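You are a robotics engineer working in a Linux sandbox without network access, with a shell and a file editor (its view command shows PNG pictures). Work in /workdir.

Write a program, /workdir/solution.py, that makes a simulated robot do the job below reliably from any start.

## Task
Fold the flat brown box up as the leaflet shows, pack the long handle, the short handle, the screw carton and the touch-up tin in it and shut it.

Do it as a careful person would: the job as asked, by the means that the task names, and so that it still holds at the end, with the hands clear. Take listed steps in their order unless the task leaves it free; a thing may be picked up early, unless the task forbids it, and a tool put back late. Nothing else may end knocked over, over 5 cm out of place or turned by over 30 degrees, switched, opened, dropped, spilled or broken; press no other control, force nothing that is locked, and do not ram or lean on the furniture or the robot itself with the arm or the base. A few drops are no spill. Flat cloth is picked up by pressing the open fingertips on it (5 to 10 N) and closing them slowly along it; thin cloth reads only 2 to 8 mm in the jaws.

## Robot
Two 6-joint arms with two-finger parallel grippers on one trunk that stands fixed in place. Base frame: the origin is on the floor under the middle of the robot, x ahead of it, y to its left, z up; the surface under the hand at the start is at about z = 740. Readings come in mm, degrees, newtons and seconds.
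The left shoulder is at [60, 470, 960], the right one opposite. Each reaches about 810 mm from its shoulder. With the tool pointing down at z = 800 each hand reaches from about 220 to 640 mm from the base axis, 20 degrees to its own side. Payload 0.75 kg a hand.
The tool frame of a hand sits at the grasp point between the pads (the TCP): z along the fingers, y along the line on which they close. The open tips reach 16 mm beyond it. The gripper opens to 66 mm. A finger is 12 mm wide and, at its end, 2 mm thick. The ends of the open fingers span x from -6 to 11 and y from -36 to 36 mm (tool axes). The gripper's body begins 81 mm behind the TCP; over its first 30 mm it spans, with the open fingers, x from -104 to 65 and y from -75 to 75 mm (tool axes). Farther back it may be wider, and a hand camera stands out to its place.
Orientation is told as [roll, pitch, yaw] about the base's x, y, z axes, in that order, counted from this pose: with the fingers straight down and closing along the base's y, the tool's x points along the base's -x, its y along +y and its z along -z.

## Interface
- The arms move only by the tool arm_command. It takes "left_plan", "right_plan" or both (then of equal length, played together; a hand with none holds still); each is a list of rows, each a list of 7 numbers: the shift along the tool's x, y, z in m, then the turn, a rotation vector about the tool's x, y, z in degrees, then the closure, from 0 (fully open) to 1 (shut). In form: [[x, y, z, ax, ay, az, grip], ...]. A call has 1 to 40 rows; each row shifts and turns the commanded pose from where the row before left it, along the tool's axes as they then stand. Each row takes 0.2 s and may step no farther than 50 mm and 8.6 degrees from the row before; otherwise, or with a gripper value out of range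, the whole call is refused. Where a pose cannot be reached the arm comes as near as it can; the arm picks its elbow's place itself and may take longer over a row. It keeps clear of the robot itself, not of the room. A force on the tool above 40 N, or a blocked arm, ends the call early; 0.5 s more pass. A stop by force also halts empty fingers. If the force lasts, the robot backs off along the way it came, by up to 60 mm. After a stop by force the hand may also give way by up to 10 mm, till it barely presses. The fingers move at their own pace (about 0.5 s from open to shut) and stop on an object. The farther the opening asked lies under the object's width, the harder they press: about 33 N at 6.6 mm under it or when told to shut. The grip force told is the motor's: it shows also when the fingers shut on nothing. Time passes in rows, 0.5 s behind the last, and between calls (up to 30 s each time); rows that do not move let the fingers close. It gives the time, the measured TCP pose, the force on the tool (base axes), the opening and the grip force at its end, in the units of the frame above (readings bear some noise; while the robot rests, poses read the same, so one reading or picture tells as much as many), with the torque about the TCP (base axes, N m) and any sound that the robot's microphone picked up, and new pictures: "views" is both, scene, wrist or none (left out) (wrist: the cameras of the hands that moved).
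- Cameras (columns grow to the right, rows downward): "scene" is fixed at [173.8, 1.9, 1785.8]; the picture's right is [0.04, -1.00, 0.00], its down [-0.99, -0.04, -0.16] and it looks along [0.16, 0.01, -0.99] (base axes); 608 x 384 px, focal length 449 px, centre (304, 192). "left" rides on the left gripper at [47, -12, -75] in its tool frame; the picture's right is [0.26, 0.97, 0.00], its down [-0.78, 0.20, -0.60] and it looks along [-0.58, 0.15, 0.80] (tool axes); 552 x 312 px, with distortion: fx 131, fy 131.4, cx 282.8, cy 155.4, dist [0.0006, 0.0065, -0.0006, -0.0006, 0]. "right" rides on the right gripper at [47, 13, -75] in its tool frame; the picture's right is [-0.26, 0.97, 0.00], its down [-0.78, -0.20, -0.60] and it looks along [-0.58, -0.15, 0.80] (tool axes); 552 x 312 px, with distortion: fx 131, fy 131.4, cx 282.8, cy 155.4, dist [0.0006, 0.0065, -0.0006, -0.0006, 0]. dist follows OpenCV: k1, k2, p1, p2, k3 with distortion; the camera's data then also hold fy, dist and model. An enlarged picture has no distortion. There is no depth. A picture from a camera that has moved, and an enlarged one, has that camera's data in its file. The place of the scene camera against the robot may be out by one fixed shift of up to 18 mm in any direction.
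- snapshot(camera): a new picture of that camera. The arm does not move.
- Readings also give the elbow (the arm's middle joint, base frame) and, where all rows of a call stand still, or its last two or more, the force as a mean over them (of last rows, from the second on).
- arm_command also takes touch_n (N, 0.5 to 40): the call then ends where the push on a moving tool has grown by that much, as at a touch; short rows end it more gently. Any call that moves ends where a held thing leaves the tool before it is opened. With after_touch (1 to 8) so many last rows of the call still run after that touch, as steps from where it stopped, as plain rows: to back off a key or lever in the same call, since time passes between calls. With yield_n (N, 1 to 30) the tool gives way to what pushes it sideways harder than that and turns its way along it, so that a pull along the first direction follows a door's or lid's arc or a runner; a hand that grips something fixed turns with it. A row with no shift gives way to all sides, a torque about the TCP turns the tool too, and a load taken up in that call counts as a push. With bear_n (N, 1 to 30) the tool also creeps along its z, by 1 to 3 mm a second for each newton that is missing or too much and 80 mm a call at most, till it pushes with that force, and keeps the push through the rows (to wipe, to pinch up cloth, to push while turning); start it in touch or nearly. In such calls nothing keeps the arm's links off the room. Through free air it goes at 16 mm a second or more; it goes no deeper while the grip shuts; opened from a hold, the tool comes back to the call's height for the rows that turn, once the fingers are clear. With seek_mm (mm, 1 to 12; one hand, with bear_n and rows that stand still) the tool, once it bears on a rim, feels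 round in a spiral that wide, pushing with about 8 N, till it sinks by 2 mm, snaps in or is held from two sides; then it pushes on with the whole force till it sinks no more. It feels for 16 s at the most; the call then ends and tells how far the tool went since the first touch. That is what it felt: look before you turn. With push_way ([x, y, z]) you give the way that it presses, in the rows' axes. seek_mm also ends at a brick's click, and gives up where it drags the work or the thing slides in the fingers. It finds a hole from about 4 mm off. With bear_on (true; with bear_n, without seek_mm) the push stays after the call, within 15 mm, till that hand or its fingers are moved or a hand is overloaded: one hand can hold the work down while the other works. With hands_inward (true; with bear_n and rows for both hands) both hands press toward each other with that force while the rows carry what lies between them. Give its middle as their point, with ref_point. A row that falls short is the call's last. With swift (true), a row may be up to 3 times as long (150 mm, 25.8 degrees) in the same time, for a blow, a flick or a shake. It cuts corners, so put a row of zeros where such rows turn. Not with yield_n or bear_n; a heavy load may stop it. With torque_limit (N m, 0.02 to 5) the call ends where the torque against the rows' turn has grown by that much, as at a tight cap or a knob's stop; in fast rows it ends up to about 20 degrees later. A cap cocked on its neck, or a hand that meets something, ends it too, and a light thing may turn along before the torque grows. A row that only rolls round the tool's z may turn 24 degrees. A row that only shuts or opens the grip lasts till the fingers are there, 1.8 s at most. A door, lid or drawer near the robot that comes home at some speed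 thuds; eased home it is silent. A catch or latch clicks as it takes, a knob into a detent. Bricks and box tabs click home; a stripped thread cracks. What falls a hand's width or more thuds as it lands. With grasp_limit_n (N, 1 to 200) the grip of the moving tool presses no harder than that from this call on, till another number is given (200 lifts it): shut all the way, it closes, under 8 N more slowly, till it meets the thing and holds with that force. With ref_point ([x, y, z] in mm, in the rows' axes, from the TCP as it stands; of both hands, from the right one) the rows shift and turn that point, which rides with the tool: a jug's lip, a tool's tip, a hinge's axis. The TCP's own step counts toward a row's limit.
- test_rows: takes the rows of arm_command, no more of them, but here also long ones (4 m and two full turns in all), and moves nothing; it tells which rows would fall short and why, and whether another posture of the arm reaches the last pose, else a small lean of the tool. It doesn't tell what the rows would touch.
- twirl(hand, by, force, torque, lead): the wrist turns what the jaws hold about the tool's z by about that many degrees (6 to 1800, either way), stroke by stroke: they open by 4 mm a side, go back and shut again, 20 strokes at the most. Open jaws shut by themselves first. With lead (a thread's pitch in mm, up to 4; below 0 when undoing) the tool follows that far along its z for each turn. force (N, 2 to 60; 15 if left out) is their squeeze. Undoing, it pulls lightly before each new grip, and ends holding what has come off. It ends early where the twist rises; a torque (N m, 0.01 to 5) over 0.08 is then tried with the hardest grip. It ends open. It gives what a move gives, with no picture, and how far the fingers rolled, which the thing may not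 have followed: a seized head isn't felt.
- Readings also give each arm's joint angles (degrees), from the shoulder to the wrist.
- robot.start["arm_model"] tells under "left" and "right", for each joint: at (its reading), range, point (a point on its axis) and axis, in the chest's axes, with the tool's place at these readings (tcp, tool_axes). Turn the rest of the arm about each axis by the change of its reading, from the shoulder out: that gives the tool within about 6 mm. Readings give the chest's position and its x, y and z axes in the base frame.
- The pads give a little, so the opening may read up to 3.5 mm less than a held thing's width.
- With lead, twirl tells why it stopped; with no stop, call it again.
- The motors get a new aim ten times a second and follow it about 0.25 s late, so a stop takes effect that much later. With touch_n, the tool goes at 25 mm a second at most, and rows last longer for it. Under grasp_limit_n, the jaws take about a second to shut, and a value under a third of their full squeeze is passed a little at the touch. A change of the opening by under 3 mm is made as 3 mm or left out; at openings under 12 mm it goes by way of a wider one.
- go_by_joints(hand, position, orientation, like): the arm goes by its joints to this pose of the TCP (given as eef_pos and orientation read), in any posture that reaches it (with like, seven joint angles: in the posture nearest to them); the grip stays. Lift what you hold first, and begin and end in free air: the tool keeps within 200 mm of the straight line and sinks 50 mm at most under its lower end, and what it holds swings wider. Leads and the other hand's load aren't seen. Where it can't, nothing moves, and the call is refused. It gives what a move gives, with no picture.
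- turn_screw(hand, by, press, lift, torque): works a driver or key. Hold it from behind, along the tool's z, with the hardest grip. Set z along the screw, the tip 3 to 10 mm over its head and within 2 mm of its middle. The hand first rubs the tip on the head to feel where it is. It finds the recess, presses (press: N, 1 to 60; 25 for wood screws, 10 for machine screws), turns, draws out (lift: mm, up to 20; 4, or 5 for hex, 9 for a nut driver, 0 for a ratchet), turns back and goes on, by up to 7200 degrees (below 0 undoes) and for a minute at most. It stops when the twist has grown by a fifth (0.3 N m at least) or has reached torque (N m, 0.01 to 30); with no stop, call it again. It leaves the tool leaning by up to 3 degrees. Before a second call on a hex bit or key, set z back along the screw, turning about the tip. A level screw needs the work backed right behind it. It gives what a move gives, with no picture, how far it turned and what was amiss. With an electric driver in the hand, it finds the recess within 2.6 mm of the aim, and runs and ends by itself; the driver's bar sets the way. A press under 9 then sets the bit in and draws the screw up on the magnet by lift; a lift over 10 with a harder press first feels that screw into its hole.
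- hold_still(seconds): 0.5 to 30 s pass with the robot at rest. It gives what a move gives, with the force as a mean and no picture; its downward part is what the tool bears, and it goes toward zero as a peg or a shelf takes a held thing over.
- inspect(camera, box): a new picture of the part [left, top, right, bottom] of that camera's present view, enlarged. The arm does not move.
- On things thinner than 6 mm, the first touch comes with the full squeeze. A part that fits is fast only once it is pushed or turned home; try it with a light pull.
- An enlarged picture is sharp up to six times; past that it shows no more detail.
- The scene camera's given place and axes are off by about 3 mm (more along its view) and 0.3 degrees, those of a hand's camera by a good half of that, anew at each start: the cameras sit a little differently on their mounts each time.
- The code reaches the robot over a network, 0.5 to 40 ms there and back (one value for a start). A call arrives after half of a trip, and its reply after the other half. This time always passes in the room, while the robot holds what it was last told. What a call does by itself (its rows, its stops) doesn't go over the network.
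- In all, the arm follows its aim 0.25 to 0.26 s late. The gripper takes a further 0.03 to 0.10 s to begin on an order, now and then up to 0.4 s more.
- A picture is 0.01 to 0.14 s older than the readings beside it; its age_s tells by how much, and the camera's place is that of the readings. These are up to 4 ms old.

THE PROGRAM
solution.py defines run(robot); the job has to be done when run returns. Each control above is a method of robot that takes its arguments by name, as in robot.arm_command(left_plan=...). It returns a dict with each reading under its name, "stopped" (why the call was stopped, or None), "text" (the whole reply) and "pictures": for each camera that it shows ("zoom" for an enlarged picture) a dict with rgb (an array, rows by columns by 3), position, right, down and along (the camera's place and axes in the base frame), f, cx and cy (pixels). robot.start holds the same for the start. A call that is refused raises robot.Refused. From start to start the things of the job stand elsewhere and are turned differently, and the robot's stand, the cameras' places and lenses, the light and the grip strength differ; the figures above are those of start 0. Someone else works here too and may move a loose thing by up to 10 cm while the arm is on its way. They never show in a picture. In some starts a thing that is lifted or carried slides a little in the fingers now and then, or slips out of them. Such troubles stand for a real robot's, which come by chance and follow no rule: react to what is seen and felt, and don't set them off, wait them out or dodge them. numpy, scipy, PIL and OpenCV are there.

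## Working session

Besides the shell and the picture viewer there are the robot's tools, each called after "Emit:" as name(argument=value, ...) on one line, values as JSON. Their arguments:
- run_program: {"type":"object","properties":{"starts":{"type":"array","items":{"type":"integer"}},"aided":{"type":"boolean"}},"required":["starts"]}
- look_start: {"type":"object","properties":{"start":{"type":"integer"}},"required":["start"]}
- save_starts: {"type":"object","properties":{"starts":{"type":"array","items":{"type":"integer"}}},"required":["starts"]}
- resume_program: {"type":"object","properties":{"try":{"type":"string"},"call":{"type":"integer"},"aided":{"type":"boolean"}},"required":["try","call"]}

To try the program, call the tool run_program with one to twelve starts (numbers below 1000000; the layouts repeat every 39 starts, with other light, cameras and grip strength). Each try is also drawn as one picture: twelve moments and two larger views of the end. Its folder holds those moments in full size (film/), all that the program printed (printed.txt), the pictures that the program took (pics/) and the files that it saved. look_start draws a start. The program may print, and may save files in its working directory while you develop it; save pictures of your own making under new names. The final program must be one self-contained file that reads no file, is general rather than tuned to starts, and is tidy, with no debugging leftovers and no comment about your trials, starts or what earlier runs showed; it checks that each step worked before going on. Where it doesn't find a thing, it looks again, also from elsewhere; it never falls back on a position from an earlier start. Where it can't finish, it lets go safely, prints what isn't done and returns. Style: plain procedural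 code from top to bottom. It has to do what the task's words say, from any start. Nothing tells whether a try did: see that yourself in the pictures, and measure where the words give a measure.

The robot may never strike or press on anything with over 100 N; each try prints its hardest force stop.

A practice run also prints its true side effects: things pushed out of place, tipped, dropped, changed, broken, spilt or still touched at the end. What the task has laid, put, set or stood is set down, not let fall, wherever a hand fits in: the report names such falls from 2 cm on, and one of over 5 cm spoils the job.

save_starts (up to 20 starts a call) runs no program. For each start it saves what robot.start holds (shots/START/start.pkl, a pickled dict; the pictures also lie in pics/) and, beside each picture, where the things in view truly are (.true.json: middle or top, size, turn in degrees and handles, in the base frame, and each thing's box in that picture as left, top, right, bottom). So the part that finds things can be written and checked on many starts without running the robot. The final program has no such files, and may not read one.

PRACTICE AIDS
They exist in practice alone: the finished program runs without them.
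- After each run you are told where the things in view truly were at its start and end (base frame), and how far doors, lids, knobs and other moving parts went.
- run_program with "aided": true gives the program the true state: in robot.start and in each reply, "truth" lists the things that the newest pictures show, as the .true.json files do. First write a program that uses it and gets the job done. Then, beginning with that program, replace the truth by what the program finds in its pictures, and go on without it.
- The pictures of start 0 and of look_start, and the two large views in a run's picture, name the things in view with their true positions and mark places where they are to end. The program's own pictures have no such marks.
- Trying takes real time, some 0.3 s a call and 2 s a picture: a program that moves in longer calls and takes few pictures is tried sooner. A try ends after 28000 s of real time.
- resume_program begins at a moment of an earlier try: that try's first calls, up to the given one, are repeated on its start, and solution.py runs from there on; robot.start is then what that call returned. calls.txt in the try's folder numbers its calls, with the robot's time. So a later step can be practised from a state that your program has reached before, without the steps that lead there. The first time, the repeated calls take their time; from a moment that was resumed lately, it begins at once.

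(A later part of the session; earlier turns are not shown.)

```bash
cd /workdir && cat src/e_fold.py
```

```text
# ---------------------------------------------------------------- placing the box

# For each kind of work: the best y for the box; how far the hands work toward the trunk, and between which v;
# and how far the box and the fingers reach toward the leaflet at the sides and at the wings.
NEEDS = {'near side': (30, 114, (30, 30), 158, 146), 'far side': (30, 100, (30, 30), 160, 192),
         'ears': (30, 108, (-90, 110), 150, 146), 'tray': (-50, 121, (20, 225), 110, 146)}


def drawback(place, work):
    """How badly a place suits this work: the box should lie between the trunk and the leaflet, and not askew."""
    best_y, inward, ends, side, wing = NEEDS[work]
    x, y, yaw = place
    u, v, _ = relative(place, placed(state['leaflet'], np.linspace(LEAFLET[0], LEAFLET[2], 85))).T
    reach = np.interp(v, [-200, -150, 150, 190, 300, 360], [105, side, side, 146, wing, wing - 50])
    on_leaflet = (reach - u)[(v > -200) & (v < 360)].max(initial=0)
    on_trunk = max(0, state['trunk'] - placed(place, [(-inward, end, 0) for end in ends])[:, 0].min())
    return 1.5 * on_leaflet + 4 * on_trunk + max(x - 398, .3 * (386 - x), 0) + abs(yaw) * (.6 + .06 * abs(yaw)) + .4 * abs(y - best_y)


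def work_place(work):
    places = [(x, NEEDS[work][0], yaw) for x in range(356, 411, 2) for yaw in range(-12, 13)]
    return np.array(min(places, key=lambda place: drawback(place, work)), float)


def fingertip(hand, place, spot, push):
    """A waypoint for the shut fingertips at a spot on the box, leaning toward the shoulder as far as needed."""
    point = placed(place, spot)
    bearing = np.degrees(np.arctan2(*(point - shoulder(hand))[1::-1]))
    lean = np.degrees(np.arcsin(np.clip((np.linalg.norm((point - shoulder(hand))[:2]) - 560) / 216, .15, .75)))
    rotation = rot(z=bearing) @ rot(y=-lean) @ DOWN
    return waypoint(point - [0, 0, TABLE], rotation, 0, 0, push, place=(0, 0, 0))


def slide_blank(goal):
    """Press the box down with a fingertip of each hand and slide it to the goal."""
    start, spots = box['place'], {}
    for hand, v in (('left', 240), ('right', -115 if box['angles']['front wall'] < 5 else -35)):
        u = min(range(-80, 81, 10), key=lambda u: abs(placed(start, [u, v, 0])[0] - 370) + abs(u) / 4)
        spots[hand] = np.array([u, v, 3.0])

    def both(place, rise=0, press=0, drag=0):
        ways = {}
        for hand, spot in spots.items():
            travel = placed(goal, spot) - placed(start, spot)
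            push = drag * travel / max(np.linalg.norm(travel), 5) - [0, 0, press]
            ways[hand] = fingertip(hand, place, spot + [0, 0, rise], push)
        return ways

    def follow(points, **options):
        go([point['left'] for point in points], [point['right'] for point in points], **options)

    follow([both(start, 80), both(start, 30), both(start, 8)], step=20, turn=8)
    follow([both(start), both(start, 0, 8)], step=3)
    follow([both(start + (goal - start) * share, 0, 8, 4) for share in [*np.linspace(0, 1, 6), 1, 1, 1]], step=8)
    follow([both(goal, 0, 4), both(goal), both(goal, 15), both(goal, 70)], step=15)
    box['place'] = goal


def front_wall_grip(gap, rise=0, push=(0, 0, 0)):
    return along([0, -88, 22 + rise], gap=gap, push=push)


def take_front_wall():
    """Grip the front wall lightly: a hard pinch works its tabs out of their slots."""
    go(right=[front_wall_grip(44, 60), front_wall_grip(44)] + [front_wall_grip(0)] * 4, step=15, grasp_limit_n=14)


def leave_front_wall():
    go(right=[front_wall_grip(0)] * 2 + [front_wall_grip(44)] * 2 + [front_wall_grip(44, 60)], step=12)


def carry_tray(goal):
    """Take the folded tray by its front wall and slide it to the goal."""
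    take_front_wall()
    box['place'] = goal
    leave_front_wall()


# ---------------------------------------------------------------- sides and wings

def crease_near_side():
    """The right hand holds the near side down while a left fingertip lifts the opposite edge of the flat box."""
    def hold(rise, push=(0, 0, 0)):
        return across('right', [-110, 30, 3 + rise], 2, 28, push=push)

    def edge(angle, away=0, rise=0, push=(0, 0, 0)):
        (c, s), length = cos_sin(angle), 250.2 + away
        return across('left', [length * c + 1.5 * s - 101.5, 30, 1.5 + length * s - 1.5 * c + rise], 5 - .8 * angle, 28,
                      1, 66, push)

    def lift(angle, force):
        c, s = cos_sin(angle)
        return edge(angle, push=force * np.array([-c - .29 * s, 0, .29 * c - s]))

    firm = hold(0, (5, 0, -16))
    go([edge(0, 5, 70), edge(0, 5, 8)], [hold(70), hold(8)], step=15)
    go([edge(0, 5), edge(0, 5, push=(0, 0, -3)), edge(0, push=(-7, 0, -2))], [hold(0), hold(0, (4, 0, -16)), firm], step=3)
    go([lift(angle, 7) for angle in [*np.linspace(0, 46, 14)[1:], *[46] * 10]], [firm], step=10)
    shares = np.linspace(1, 0, 7)[1:]
    go([lift(22 + 24 * share, 1 + 6 * share) for share in shares] + [edge(22, 15)] * 2 + [edge(10, 15, 30), edge(10, 15, 70)],
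       [hold(0, (5 * share, 0, -8 - 8 * share)) for share in shares] + [hold(0, (0, 0, -6)), hold(10), hold(50)], step=15)
    box['angles']['near side'] = 21


def tip_up(grip, hold):
    """Tip the box up by a wall and lower it again, while the other hand holds a panel down.

    grip(angle, gap, rise) and hold(rise, press) give the waypoints of the two hands.
    """
    angles = np.linspace(0, 56, 12)
    return [([grip(0, 44, 70), grip(0, 44, 35), grip(0, 44)], [hold(70), hold(8), hold(0)]),
            ([grip(0, 44), grip(0), grip(0)], [hold(0, 1)]),
            ([grip(angle) for angle in [*angles[1:], *[56] * 8]], [hold(4 * cos_sin(angle)[1], 1) for angle in angles[1:]]),
            ([grip(angle) for angle in angles[-2::-1]] + [grip(0), grip(0, 40), grip(0, 40, 70)],
             [hold(np.interp(angle, [0, 25], [14, 3]), np.interp(angle, [20, 40], [0, 1])) for angle in angles[-2::-1]]
             + [hold(20), hold(60), hold(70)])]


def crease_sideways(s, kind):
    """The left hand holds a side or a wing down while the right tips the box up by the opposite side wall."""
    hinge, v, grip_v = {'side': (101.5, 30, 30), 'wing': (97, 225, 20)}[kind]

    def hold(rise, press=0):
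        return across('left', [s * (hinge + 9), v, 3 + rise], 4 * s, 20 if kind == 'wing' else 28, push=(0, 0, -9 * press))

    def grip(angle, gap=0, rise=0):
        c, k = cos_sin(angle)
        return across('right', [s * (103 - 204.5 * c + 20 * k), grip_v, 204.5 * k + 20 * c + rise],
                      s * max(.7 * angle, 5 * s), gap=gap)

    for gripping, holding in tip_up(grip, hold):
        go(holding, gripping, step=12)
    box['angles'][f'{END[s]} {kind}'] = 21


def fold_over(s, kind):
    """Fold a creased side or wing as far inward as it goes, while the other hand anchors the box."""
    hinge, length, v = {'side': (101.5, 47.2, 30), 'wing': (97, 39.3, 200)}[kind]
    pusher, holder = ('right', 'left') if s < 0 else ('left', 'right')

    def pad(angle, away=0, rise=0, force=0):
        (c, k), below = cos_sin(angle), np.interp(angle, [45, 90], [8, 12])
        radius, drop = (length, below) if angle < 90 else (length - below, 0)
        point = [s * (hinge + radius * c + 1.5 * k + away), v, max(radius * k + 1.5 - 1.5 * c - drop, 5) + rise]
        c, k = cos_sin(max(angle - 90, 0))
        lean = np.interp(angle, [25, 70], [5, 28]) if s < 0 else 28     # upright, the gripper passes over the trunk
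        return across(pusher, point, -s * np.interp(angle, [90, 150], [2, -20]), lean, s, 66,
                      (-s * force * c, 0, -force * k))

    def anchor(against=0, rise=0, press=16):
        if s < 0:
            return across(holder, [hinge + 8.5, v, 3 + rise], 0, 28, push=(-.6 * against, 0, -press))
        return across(holder, [-hinge, v, 16 + rise], 5, 28, gap=0 if press else 44, push=(.55 * against, 0, -press / 2))

    go(**{pusher: [pad(16, 9, 70), pad(16, 9, 8)], holder: [anchor(0, 70, 0), anchor(0, 8, 0)]}, step=15)
    go(**{pusher: [pad(16, 9), pad(16, 9), pad(16, 2)], holder: [anchor(0, 0, 0), anchor()]}, step=3)
    force = 8
    for start, end in ((16, 40), (40, 65), (65, 100), (100, 140), (140, 178)):
        angles = np.linspace(start, end, 6)
        go(**{pusher: [pad(angle, force=force) for angle in angles],
              holder: [anchor(force * cos_sin(max(angle - 90, 0))[0]) for angle in angles]}, step=4)
        c, k = cos_sin(max(end - 90, 0))
        force = np.clip(force + .6 * lag_of(pusher) @ [s * c, 0, k], 3, 14)
    go(**{pusher: [pad(180, force=10)] * 12, holder: [anchor()]})
    go(**{pusher: [pad(angle) for angle in np.linspace(165, 85, 6)]}, step=8)
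    go(**{pusher: [pad(85, 20), pad(85, 20, 60)], holder: [anchor(0, 0, 0), anchor(0, 70, 0)]}, step=10)
    box['angles'][f'{END[s]} {kind}'] = 84 if kind == 'side' else 96


def floor_hold(hand, u, v, rise, press=0):
    return along([u, v, 3 + rise], 30 * SIDE[hand], push=(0, 0, -press))


# ---------------------------------------------------------------- ears and front wall

def fold_ear(s, which):
    """Sweep an ear inward with one open finger, low down, while the other hand holds the floor."""
    e, pusher, holder = (-1, 'right', 'left') if which == 'front' else (1, 'left', 'right')

    def pad(angle, rise=0, force=0, away=0, inward=0):
        (c, k), radius = cos_sin(angle), np.interp(angle, [80, 120], [38, 42]) - inward
        behind = np.interp(angle, [0, 90, 130, 170], [2, 7, 8, 10])
        point = [s * (102 - radius * k + behind * c + away), e * (93 + radius * c + behind * k),
                 np.interp(angle, [80, 120], [8, 28]) + rise]
        return across(pusher, point, s * min(angle / 6, 5), 24, s, 66, (-s * c * force, -e * k * force, 0))

    holding = [floor_hold(holder, -35 * s, -5 * e, *step) for step in ((70,), (8,), (3,), (0,), (0, 16))]
    go(**{pusher: [pad(0, rise, away=17, inward=46) for rise in (70, 45, 0)], holder: holding[:3]}, step=15)
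    go(**{holder: holding[3:]}, step=3)
    angles = [*np.linspace(0, 90, 9)[1:], *np.linspace(90, 162, 9)]
    go(**{pusher: [pad(0, away=8, inward=30), pad(0)] + [pad(angle, force=2.5) for angle in angles]}, step=6)
    go(**{pusher: [pad(163, force=2)] * 8 + [pad(150), pad(130), pad(110), pad(100, 45)]}, step=8)
    go(**{holder: holding[3::-1]}, step=15)
    box['angles'][f'{END[s]} {which} ear'] = 88


def pinch_back_ear(s):
    """Pinch a back ear flat against its side, so that it stays out of the back wall's way."""
    def jaws(v, inward, outward, rise=0):
        return across('left', [s * (101.5 + (outward - inward) / 2), v, 16 + rise], -3, 24, gap=max(0, inward + outward))

    holding = [floor_hold('right', -35 * s, -5, *step) for step in ((70,), (8,), (3,), (0,), (0, 16))]
    go([jaws(118, 36, 18, 70), jaws(118, 36, 18, 50)], holding, step=12)
    sweep = [jaws(118, 36, 18), jaws(95, 36, 18), jaws(80, 34, 16), jaws(67, 26, 11), jaws(57, 15, 6)]
    go(sweep + [jaws(55, 1, -1)] * 12, step=8)
    go(sweep[:1:-1] + [jaws(85, 34, 16, 55)], step=10, rubbing=True)
    go(right=holding[3::-1], step=15)
    box['angles'].update({f'{END[s]} side': 88, f'{END[s]} back ear': 93})


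def crease_front():
    """The right hand holds the front wall down while the left tips the box up by its near side."""
    def hold(rise, press=0):
        return floor_hold('right', 0, -101, rise, 14 * press)

    def grip(angle, gap=0, rise=0):
        c, k = cos_sin(angle)
        return across('left', [-104, 120 * c - 21 * k - 88, 120 * k + 21 * c + rise], -3, 35 - angle / 2, gap=gap)

    for gripping, holding in tip_up(grip, hold):
        go(gripping, holding, step=12)
    box['angles']['front wall'] = 22


def roll_front():
    """Push the front wall up, roll the inner wall over the ears and pinch it home; then press its tabs into their slots."""
    def hold(rise, press=0, against=0):
        return across('left', [-15, 45, 3 + rise], -8, push=(0, -against, -press))

    def inner_pad(v, z, tilt, gap, push=(0, 0, 0)):
        return along([56, v, z], -tilt, 1, gap, push)

    def raising(angle, away=0, rise=0, force=0):
        c, s = cos_sin(angle)
        return inner_pad(-93.5 - 100.3 * c - 1.5 * s - away, 100.3 * s - 8.5 - 1.5 * c + rise,
                         np.interp(angle, [20, 90], [22, 12]), np.interp(angle, [55, 90], [0, 44]), (0, force, 0))

    def backing(angle, away=0, rise=0, force=0):
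        c, s = cos_sin(angle)
        return along([56, -93 - 38 * c - away, 38 * s + rise], -30, -1, 58, (0, force, 0))

    def rolling(slope):
        """The pad on the inner wall, when that points this far below the level."""
        (c, s), (top_c, top_s) = cos_sin(slope), cos_sin(np.interp(slope, [-90, -10], [5, 50]))
        v = -91.5 + 6.3 * top_s + 37.5 * c + np.interp(slope, [-90, 0, 90], [-3.5, 0, 1.5])
        gap = max(44 * (slope < 0), v + np.interp(slope, [0, 12], [102, 92]))
        force = np.interp(slope, [-90, -50, 0, 25, 60], [4.5, 6, 6.5, 5.5, 0])
        return inner_pad(v, 49.5 + 6.3 * top_c - 37.5 * s + 1.5 * c, np.interp(slope, [30, 70], [12, 0]), gap,
                         (0, -force * min(s, 0), -force * c))

    def pinch(tilt=0, press=0, z=14):
        return along([56, -88, z], tilt, push=(0, 0, -press))

    def ridge(rise, press=0):
        return across('left', [-72, -83, 53 + rise], -13, 22, push=(0, 0, -press))

    start = box['angles']['front wall']
    rolled = box['angles']['wall top'] + box['angles']['inner wall'] > 50
    lift = backing if rolled else raising
    state['clicks'] = 0
    go([hold(70), hold(8), hold(3)], [lift(start - 2, 10, rise) for rise in (60, 10, 0)], step=15, grasp_limit_n=200)
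    go([hold(0), hold(0, 16)], [lift(start - 2, 8), lift(start - 2, 3)], step=3)
    go([hold(0, 16, 2)], [lift(angle, force=4) for angle in np.linspace(start - 2, 90, 11)], step=6)
    for first, last in ((-90, -40), (-40, -15), (-15, 0), (0, 15), (15, 30), (30, 45), (45, 60), (60, 90))[4 * rolled:]:
        box['angles'].update({'front wall': 52, 'wall top': 27 + .3 * first, 'inner wall': 27 + .3 * first})
        go([hold(0, 16, 5 * (last < 0))], [rolling(slope) for slope in np.linspace(first, last, 6)], step=5, rubbing=True)
    go(right=[pinch()] * 5, step=5, rubbing=True)
    for _ in range(8):      # if the tabs stick on the floor, working the jaws like a ratchet lifts them
        if gap_of('right') > 11 and not state['clicks']:
            go(right=[pinch(8, z=6)] * 3 + [pinch(4, z=18)] + [pinch(4 - gap_of('right'), z=18)] * 4 + [pinch()],
               turn=3, rubbing=True)
    go([hold(0, 10), hold(0), hold(70), ridge(35), ridge(5)], step=15, rubbing=True)
    for press in (16, 20, 24, 27):
        if not state['clicks']:
            go([ridge(2)], [pinch(-5), pinch(), pinch(), pinch()], turn=3, rubbing=True, grasp_limit_n=200)
            go([ridge(0), ridge(0, 8), ridge(0, 8)] + [ridge(0, press)] * 4, [pinch()] * 3 + [pinch(0, 8)],
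               step=3, rubbing=True, grasp_limit_n=14)
    if state['clicks']:
        box['angles'].update({'front wall': 90, 'wall top': 80, 'inner wall': 100})
    go([ridge(0), ridge(30), ridge(70)], [pinch()], rubbing=True)
    go(right=[stay('right', 50), stay('right', 50), stay('right', 50, rise=70)])


def seat_front():
    """Press the front wall's ridge down, so that the tabs sit deep in their slots."""
    def ridge(rise, press=0):
        return across('right', [0, -89, 52 + rise], 0, 4, push=(0, 0, -press))

    go(right=[ridge(50), ridge(6)], turn=8)
    go(right=[ridge(0, press) for press in (0, 12, 18, 24) for _ in range(5)], step=3)
    go(right=[ridge(0), ridge(60)], step=15)


# ---------------------------------------------------------------- flap and lid

def fold_flap():
    """The right hand tips the box so that the flap comes off the table; the left takes it and bends it up."""
    def wall(tip):
        c, k = cos_sin(tip)
        return along([0, 5 * c - 22 * k - 93, 5 * k + 22 * c], -tip)

    def flap(tip, angle, gap=0, away=0, push=(0, 0, 0)):
        (c, k), (flap_c, flap_k) = cos_sin(.92 * tip), cos_sin(angle)
        return along([0, 404.7 * c - 93 + (11 + away) * flap_c, 404.7 * k + 1.5 + (11 + away) * flap_k], 90 - angle,
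                     gap=gap, push=push)

    go([along([0, 330, 184], 30, gap=66)], grasp_limit_n=200)
    take_front_wall()
    go([along([0, 400, 184], 45, gap=66), flap(16, 30, 66, 60)], [wall(8), wall(16)], step=20)
    go([flap(16, 30, 66)] * 2 + [flap(16, 30)] * 3, step=10)
    tips = np.linspace(16, 0, 7)[1:]
    go([flap(tip, 75 - tip * 45 / 16) for tip in tips], [wall(tip) for tip in tips], step=10)
    go([flap(0, angle, push=(0, 0, -3)) for angle in (90, 110, 130, 130, 130, 130, 130)])
    go([flap(0, 105), flap(0, 80), flap(0, 78, 30), flap(0, 78, 30), flap(0, 78, 30, 60)], step=12)
    leave_front_wall()
    box['angles']['flap'] = 67


def on_lid(back, lid, distance, height):
    """The point (u = 0) at this distance from the lid's hinge and height over its inner face's plane."""
    (back_c, back_s), (c, s) = cos_sin(back), cos_sin(back + lid)
    return np.array([0, 91.5 + 48 * back_c + distance * c - height * s, 1.5 + 48 * back_s + distance * s + height * c])


def crease_lid():
    """Lift the lid by a wing, so that it stays high enough for a finger to get under it."""
    def wing(angle, gap=0, away=0):
        return across('left', on_lid(.85 * angle, .15 * angle, 95, 18 + away) + [-95, 0, 0], 5, 25 - .7 * angle, gap=gap)

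    take_front_wall()
    go([wing(0, 40, 70), wing(0, 40), wing(0, 40)], step=15)
    go([wing(0)] * 9, [front_wall_grip(0, push=(0, 0, -6))], grasp_limit_n=15)
    go([wing(angle) for angle in [*np.linspace(0, 78, 14)[1:], *[78] * 12]], step=12)
    go([wing(65), wing(50), wing(38), wing(32, 30), wing(32, 30), wing(32, 30, 60)], step=12, grasp_limit_n=200)
    leave_front_wall()
    box['angles']['back wall'] = 22


def raise_lid():
    """Get a finger behind the lid, push the back wall upright and bend the lid over until it hangs above the tray."""
    def behind(back, lid, distance, away=0):
        point = on_lid(back, lid, distance, -1.5 - away)
        return along([0, point[1], max(point[2], 50)], np.interp(back + lid, [30, 90, 150], [72, 42, 50]))

    back, lid = box['angles']['back wall'], box['angles']['lid']
    take_front_wall()
    go([along([0, 360, 220], 30, gap=0), behind(back, lid, 225, 35), behind(back, lid, 148, 25)], step=20)
    go([behind(back + (90 - back) * share, lid + 10 * share, np.interp(share, [.4, 1], [148, 95]))
        for share in np.linspace(0, 1, 11)], [front_wall_grip(0, push=(0, 0, -6))], step=10)
    go(right=[front_wall_grip(40), front_wall_grip(40), front_wall_grip(40, 40), along([0, -130, 70], -25, gap=40),
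              along([0, -104, 12], -35), along([0, -97, 12], -35)], step=15)
    go([behind(90, angle, 85) for angle in np.linspace(min(lid + 12, 60), 60, 9)], step=8)
    if lag_of('left')[2] > 15:
        raise Trouble('the lid does not go down')


def tuck_flap():
    """With one right finger on the lid and the other pushing the flap in, shut the lid; the left backs the box."""
    def jaws(ajar, inward, gap, tilt, against=0, press=0, rise=0):
        return along(on_lid(90, 90 - ajar, 172.2 - inward, -1.5) + [0, 0, rise], tilt, 1, gap, (0, against, -press))

    def backing(away, z=38, against=0):
        return along([0, 94 + away, z], 25, push=(0, -against, 0))

    go(right=[along([0, -125, 20], -30), along([0, -125, 150], -10, gap=66), jaws(32, 28, 66, -4, rise=22),
              jaws(32, 28, 66, -4, rise=3), jaws(23, 28, 66, -4)], step=12)
    go([along([0, 45, 125], 45), backing(14, 90), backing(14), backing(2), backing(0)], step=12)
    go(right=[jaws(18, 28, 66, -4)], step=5)
    force = 7
    go([backing(0, against=force)], [jaws(18, 46, 44, -4, force)] * 2, step=3, rubbing=True)
    force = np.clip(force - lag_of('right')[1], 2, 14)
    go([backing(0, against=force)], [jaws(18, 46, 44, -4, force)] * 3 + [jaws(8, 46, 44, -14, force, 2)] * 4,
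       step=3, rubbing=True)
    go([backing(0, against=1)], [jaws(7, 46, 66, -6, 0, 3)] * 2, step=3, rubbing=True)
    go([backing(0, against=3)], [jaws(0, 46, 66, 0, 0, press) for press in (3, 10, 16) for _ in range(3)], step=5, rubbing=True)
    go([backing(6)], [jaws(0, 46, 66, 0), jaws(0, 46, 66, 0, rise=15)], step=5, rubbing=True)
    go([backing(15, 90), backing(60, 160)], [jaws(0, 46, 66, 0, rise=70)], rubbing=True)


def shut_lid():
    raise_lid()
    tuck_flap()
    box['angles'].update({'back wall': 90, 'lid': 90, 'flap': 88, 'near wing': 90, 'far wing': 90})
```

```bash
cd /workdir && cat src/d_parts.py src/f_run.py
```

```text
# ---------------------------------------------------------------- finding and moving the parts

def part_at(name, place):
    return [placed(place, solid) for solid in PARTS[name]['solids']]


def blot_out(views, solids, margin):
    """Let the views say nothing where these solids are."""
    for seen in views:
        hidden = footprint(solids, margin, seen['eye'])
        for key in ('card', 'thing', 'pale'):
            seen[key] = np.where(hidden, np.minimum(seen[key], 0), seen[key])


def fit_part(name, views, allowed, least=.42):
    """A part's place in the views, or None if it is not clearly there."""
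    key = 'pale' if name == 'screw carton' else 'card'
    yaws = [0] if name == 'touch-up tin' else range(-180, 180, 6)
    place, score = search(PARTS[name]['solids'], merged(views, key, 11), merged(views, 'thing', 11), allowed, yaws, 2)
    place = climb(lambda values: covered(part_at(name, values), views, 'thing'), place, [3, 3, 4], 3)
    sure = agreement(part_at(name, place), views, 'thing')
    return place if score > least and sure > .6 else None


def find_leaflet(views):
    """The place of the leaflet's foot. It leans away from the robot."""
    def score(place):
        return covered([placed(place, LEAFLET)], views, 'paper')

    places = [(x, y, yaw) for x in range(490, 790, 25) for y in range(-100, 401, 60) for yaw in (-9, 0, 9)]
    return climb(score, max(places, key=score), [8, 16, 3], 3)


def survey():
    """Find the parts that lie on the table, the bare table and the leaflet, from more places if need be."""
    area, views = table_corners(180, 720, -500, 120), []
    for x, y, lean in ((400, -430, 5), (420, -270, 15), (330, -200, 25), (480, -380, 20)):
        go(right=[viewpoint('right', x, y, 250, lean)] * 2, turn=8)
        if not views:
            views.append(view('scene', table_corners(180, 760, -500, 400)))
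        views.append(view('right', area))
        if len(views) < 3:
            continue
        rest = [dict(seen) for seen in views]
        blot_out(rest, box_at(box['place'], box['angles']), 3)
        allowed = (GRID[..., 0] < 720) & ~footprint(box_at(box['place'], box['angles']), 8)
        parts.update(dict.fromkeys(PARTS))
        for least in (.65, .42):     # the clearly seen parts first, so that none is taken for a half hidden one
            for name in PARTS:
                if parts[name] is None and (least > .5 or name not in packed):
                    parts[name] = fit_part(name, rest, allowed, least)
                    if parts[name] is not None:
                        blot_out(rest, part_at(name, parts[name]), 4)
                        packed.discard(name)
        if all(parts[name] is not None or name in packed for name in PARTS):
            break
    blue = shrunk(np.any([seen['blue'] for seen in views], axis=0), 4)
    state['bare'] = shrunk(grown(blue, 40), 36)
    state['leaflet'] = find_leaflet(views)


def parking_places(name, taken):
    """Free places for a part beside the box, the handiest first."""
    others = [solid for other, place in parts.items() if other != name and place is not None
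              for solid in part_at(other, place)]
    free = shrunk(state['bare'] & ~footprint([placed(state['leaflet'], LEAFLET)], 0), 10) & ~taken
    if others:
        free &= ~footprint(others, 10)
    room = cv2.distanceTransform(free.astype(np.uint8), cv2.DIST_L2, 3)
    low, high = np.vstack(PARTS[name]['solids']).min(0), np.vstack(PARTS[name]['solids']).max(0)
    spots = np.array([(x, y, 0) for x in np.linspace(low[0], high[0], 9) for y in (low[1], 0, high[1])])
    options = []
    for x in range(280, 600, 12):
        for y in range(-460, -190, 12):
            for yaw in range(-180, 180, 45):
                columns, rows = (placed((x, y, yaw), spots)[:, :2] - CORNER).astype(int).T
                gaps = room[rows, columns]
                if gaps.min() > 4 and np.linalg.norm([x - 60, y + 470]) < 560:
                    options.append((8 * max(0, 14 - gaps.min()) + gaps.mean() + np.hypot(x - 420, y + 280) / 12, (x, y, yaw)))
    return [place for _, place in sorted(options)[:60]]


def grasp_point(grasp, place, height, gap):
    """The waypoint for a grasp of a part at place, with the lower fingertip this high when the jaws are open."""
    x, y, rotation, opening = grasp
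    spot = np.array([x, y, height + abs(rotation[2, 1]) * opening / 2])
    spot[:2] += ((lowest_corner(rotation)[0] - 3) * rotation[:, 0] + 6 * rotation[:, 2])[:2]
    return waypoint(spot, rotation, 0, gap, place=place)


def robot_allows(goal):
    """Whether the right hand can come down to this pose without meeting the robot."""
    position, rotation = forward('right', joints_for('right', *goal[:2]))
    start, axes = arms['right']['command']
    rows = [[*(position + [0, 0, 80] - start) @ axes / 1000, *rotvec(axes.T @ rotation), 0],
            [*np.array([-.004, 0, -.086]) @ rotation, 0, 0, 0, 0]]
    return 'body' not in state['robot'].test_rows(right_plan=[[float(x) for x in row] for row in rows])['text']


def within_reach(goal):
    for rise in (0, 90):
        joints = joints_for('right', goal[0] + [0, 0, rise], goal[1])
        if joints is None or joints[2] < 19 or abs(joints[5]) > 160 or abs(joints[3]) > 80 or not 20 < joints[4] < 120:
            return False
    return np.linalg.norm(wrist_of('right', *goal[:2])) < REACH


def choose_grasp(name, goals, most_lean):
    """The most upright grasp that reaches the part and one of the goals, with room for the fingers."""
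    place = parts[name]
    others = [solid for other, at in parts.items() if other != name and at is not None for solid in part_at(other, at)]
    room = cv2.distanceTransform((~footprint(others + [table_corners(0, 1, 0, 1)], 0)).astype(np.uint8), cv2.DIST_L2, 3)
    options = []
    for x, y, turn, width in PARTS[name]['grips']:
        for opening in (min(66, width + 22), min(66, width + 12)):
            fingers = [(x, y, 0) + rot(z=turn) @ [dx, s * (opening / 2 + 5), 0] for s in (-1, 1) for dx in (-6, 6)]
            columns, rows = (placed(place, fingers)[:, :2] - CORNER).astype(int).T
            cost = abs(x) + (width + 22 - opening) + 6 * max(0, 10 - room[rows, columns].min())
            for lean in range(-most_lean, most_lean + 1, 5):
                for tilt in (0, -5, 5, -10, 10) if most_lean > 15 else (0,):
                    rotation = rot(z=turn) @ rot(y=lean) @ rot(x=tilt) @ DOWN
                    options.append((cost + abs(lean) + 2.5 * abs(tilt), width, (x, y, rotation, opening)))
    for _, width, grasp in sorted(options, key=lambda option: option[0]):
        pick = grasp_point(grasp, place, 3, width)
        if within_reach(pick):
            goal = next((goal for goal in goals if within_reach(grasp_point(grasp, goal, 3, width))), None)
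            if goal is not None and robot_allows(pick) and robot_allows(grasp_point(grasp, goal, 3, width)):
                return grasp, width, goal
    return None


def look_at_part(name):
    """Measure a part's place anew with the right hand's camera; None if it is no longer about there."""
    place = parts[name]
    views = [view('right', placed(place, prism(rectangle(-95, 95, -60, 60), 20)))]
    blot_out(views, box_at(box['place'], box['angles']), 2)
    for other, at in parts.items():
        if other != name and at is not None:
            blot_out(views, part_at(other, at), 2)
    parts[name] = fit_part(name, views, np.linalg.norm(GRID[..., :2] - place[:2], axis=2) < 25)
    if parts[name] is not None and 'handle' not in name:
        period = 180 if name == 'screw carton' else 1e-6
        parts[name][2] = place[2] + (parts[name][2] - place[2] + period / 2) % period - period / 2


def move_part(name, grasp, width, goal, into_box):
    """Pick a part up and set it down at the goal."""
    opening = grasp[3]
    hover = grasp_point(grasp, parts[name], 80, 66)
    go(right=[stay('right', rise=max(0, hover[0][2] - aim('right')[0][2])), hover, hover], turn=8)
    look_at_part(name)
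    place = parts[name]
    if place is None:
        raise Trouble(f'the {name} is not where it was')
    go(right=[grasp_point(grasp, place, height, opening) for height in (35, 22, 10, 3, 2)], step=12)
    go(right=[grasp_point(grasp, place, 3.5, 0)] * 7, grasp_limit_n=PARTS[name]['squeeze'])
    parts[name] = None
    if not -5 < gap_of('right') - width < 4:
        raise Trouble(f'the jaws did not close on the {name}')
    way = [grasp_point(grasp, place, height, 0) for height in (12, 25, 45)]
    if into_box:
        front = placed(box['place'], [relative(box['place'], [*goal[:2], 0])[0], -175, 0])
        way += [grasp_point(grasp, (*front[:2], goal[2]), height, 0) for height in (45, 82)]
    go(right=way + [grasp_point(grasp, goal, 82 if into_box else 45, 0)], step=20)
    floor = 3 * into_box
    go(right=[grasp_point(grasp, goal, floor + height, 0) for height in (40, 22, 14, 8, 4, 3.5)], step=12)
    held = -5 < gap_of('right') - width < 4
    loose = min(66, width + 9)
    go(right=[grasp_point(grasp, goal, floor + height, loose) for height in (3.5, 3.5, 3.5, 90)], step=15)
    if not held:
        raise Trouble(f'the {name} was lost on the way')
    if into_box:
        packed.add(name)
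    else:
        parts[name] = np.array(goal, float)


def shift_part(name, taken, into_box=False):
    """Move a part into its slot if that is wanted and within reach, else to a place that is not taken."""
    try:
        if parts[name] is None:
            raise Trouble(f'the {name} was not found')
        plan = None
        if into_box:
            x, y, _ = placed(box['place'], [*PARTS[name]['slot'], 0])
            slots = [(x, y, box['place'][2] + turn) for turn in (0, 180)]
            plan = choose_grasp(name, slots, 15)
        into_box = plan is not None
        plan = plan or choose_grasp(name, parking_places(name, taken), 40)
        if plan is None:
            raise Trouble(f'there is no way to move the {name}')
        move_part(name, *plan, into_box)
        if into_box:
            look_at_box()
    except Trouble as trouble:
        print(f'Moving the {name}: {trouble}')
        if into_box and abs(relative(box['place'], aim('right')[0])[:2]).max() < 105:
            packed.add(name)    # let go over the tray; the survey tells if it has landed outside
        let_go()
        look_at_box()
        survey()


def swept(places):
    """The part of the table that the flat box and the fingers round it cover, at and between these places."""
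    outlines = [placed(place, prism(rectangle(-half, half, -front, 350), 0))
                for place in places for half, front in ((115, 192), (150, 150))]
    return footprint([np.vstack(outlines)], 22)


def clear_the_way(taken):
    """Move the parts that lie on the taken part of the table out of it."""
    for _ in range(9):
        in_the_way = [name for name, place in parts.items()
                      if place is None or (footprint(part_at(name, place), 0) & taken).any()]
        if not in_the_way:
            return
        shift_part(in_the_way[0], taken)
    raise Trouble('the parts could not be moved out of the way')


# ---------------------------------------------------------------- the job

def attempt(action, arguments=(), changed=()):
    """Do something to the box, come clear of it whatever happens, and look at the result."""
    try:
        action(*arguments)
    except Trouble as trouble:
        print(f'{action.__name__}: {trouble}')
        state['trunk'] += 7 * (str(trouble) == TRUNK)
        let_go()
    look_at_box(*changed)


def bring_box():
    """Slide the box to a place that suits the present work, unless it is seen to lie well enough."""
    work = state['work']
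    for slack in (17, 27, 40):
        goal = work_place(work)
        if drawback(box['place'], work) < drawback(goal, work) + slack:
            return
        attempt(carry_tray if box['angles']['front wall'] > 80 else slide_blank, [goal])


def fold(panel, least, action, *arguments, carrying=()):
    """Repeat an action until the panel is seen to stand at this angle or more; carrying names others that it bends."""
    for _ in range(4):
        if box['angles'][panel] < least:
            bring_box()
            attempt(action, arguments, [panel, *carrying])
    if box['angles'][panel] < least:
        raise Trouble(f'the {panel} stays at {box["angles"][panel]:.0f} degrees')


def raise_panel(s, kind):
    """Crease a side or a wing unless it is well on its way, and fold it over."""
    panel = f'{END[s]} {kind}'
    if box['angles'][panel] < 38:
        attempt(*((crease_near_side, []) if panel == 'near side' else (crease_sideways, [s, kind])), [panel])
        bring_box()
    if box['angles'][panel] > 9:
        fold_over(s, kind)


def begin(robot):
    state.clear()
    state.update(robot=robot, reply=robot.start, scene=told_pose(robot.start['pictures']['scene']), adrift=False, clicks=0,
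                 work='near side', trunk=256)
    box.update(place=np.zeros(3), angles=dict.fromkeys(PANELS, 0.0))
    packed.clear()
    for hand in SIDE:
        position, rotation = forward(hand, read_joints(hand))
        axes, eye = told_pose(robot.start['pictures'][hand])
        arms[hand] = {'offsets': np.zeros(6), 'gap': 66, 'camera axes': rotation.T @ axes, 'camera': (eye - position) @ rotation}
        come_to_rest(hand, read_joints(hand), (position, rotation))


def get_ready():
    for hand, s in SIDE.items():
        swing(hand, np.array([300, s * 450, 1000.0]), rot(z=-s * 90) @ DOWN)
    if not any(calibrate(higher) for higher in (40, 0, 20)):
        raise Trouble('the cameras could not be calibrated on the flat box')
    survey()
    places = [work_place(work) + [0, 80 * (work == 'tray'), 0] for work in NEEDS]
    clear_the_way(swept([box['place'], places[0]]) | swept(places))
    look_at_box()
    bring_box()
    if not calibrate():
        calibrate()
    look_at_box()


def fold_sides():
    for s, end in END.items():
        state['work'] = f'{end} side'
        fold(f'{end} side', 74, raise_panel, s, 'side')


def fold_ears():
    state['work'] = 'ears'
    for which in ('front', 'back'):
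        for s, end in END.items():
            fold(f'{end} {which} ear', 60, fold_ear, s, which)


def latch_front():
    """Roll the front wall over unless it is seen to stand, and press it home. Handling can make it spring open."""
    fold('front wall', 80, roll_front, carrying=('wall top', 'inner wall'))
    box['angles'].update({'wall top': 82, 'inner wall': 98})
    attempt(seat_front)


def fold_front():
    fold('front wall', 12, crease_front)
    latch_front()
    for s in END:
        attempt(pinch_back_ear, [s])


def fold_wings():
    state['work'] = 'tray'
    for s, end in END.items():
        fold(f'{end} wing', 80, raise_panel, s, 'wing')


def fold_lid_flap():
    latch_front()
    fold('flap', 45, fold_flap)
    latch_front()


def pack_parts():
    """Pack the parts one by one, until none is seen on the table any more."""
    for _ in range(3):
        survey()
        if len(packed) == len(PARTS):
            return
        for name in PARTS:
            for _ in range(4):
                if name not in packed:
                    shift_part(name, footprint(box_at(box['place'], box['angles']), 45), into_box=True)
    raise Trouble('could not pack the ' + ' and the '.join(name for name in PARTS if name not in packed))


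def shut_box():
    angles = box['angles']
    for _ in range(5):
        attempt(shut_lid if angles['back wall'] + angles['lid'] > 14 else crease_lid, [], ['back wall', 'lid'])
        angles = box['angles']
        if angles['back wall'] + angles['lid'] > 168:
            return
    raise Trouble('the lid does not stay shut')


JOB = (('getting the flat box into place', get_ready), ('folding the sides up', fold_sides),
       ('folding the ears in', fold_ears), ('rolling the front wall over', fold_front),
       ('folding the wings up', fold_wings), ('folding the flap up', fold_lid_flap),
       ('packing the parts', pack_parts), ('shutting the lid', shut_box))


def run(robot):
    begin(robot)
    for number, (_, stage) in enumerate(JOB):
        try:
            stage()
        except (Trouble, robot.Refused) as trouble:
            let_go()
            print(f'Stopped: {trouble}. Not done: ' + ', '.join(task for task, _ in JOB[number:]) + '.')
            return
    print('The box is folded, packed and shut.')
```

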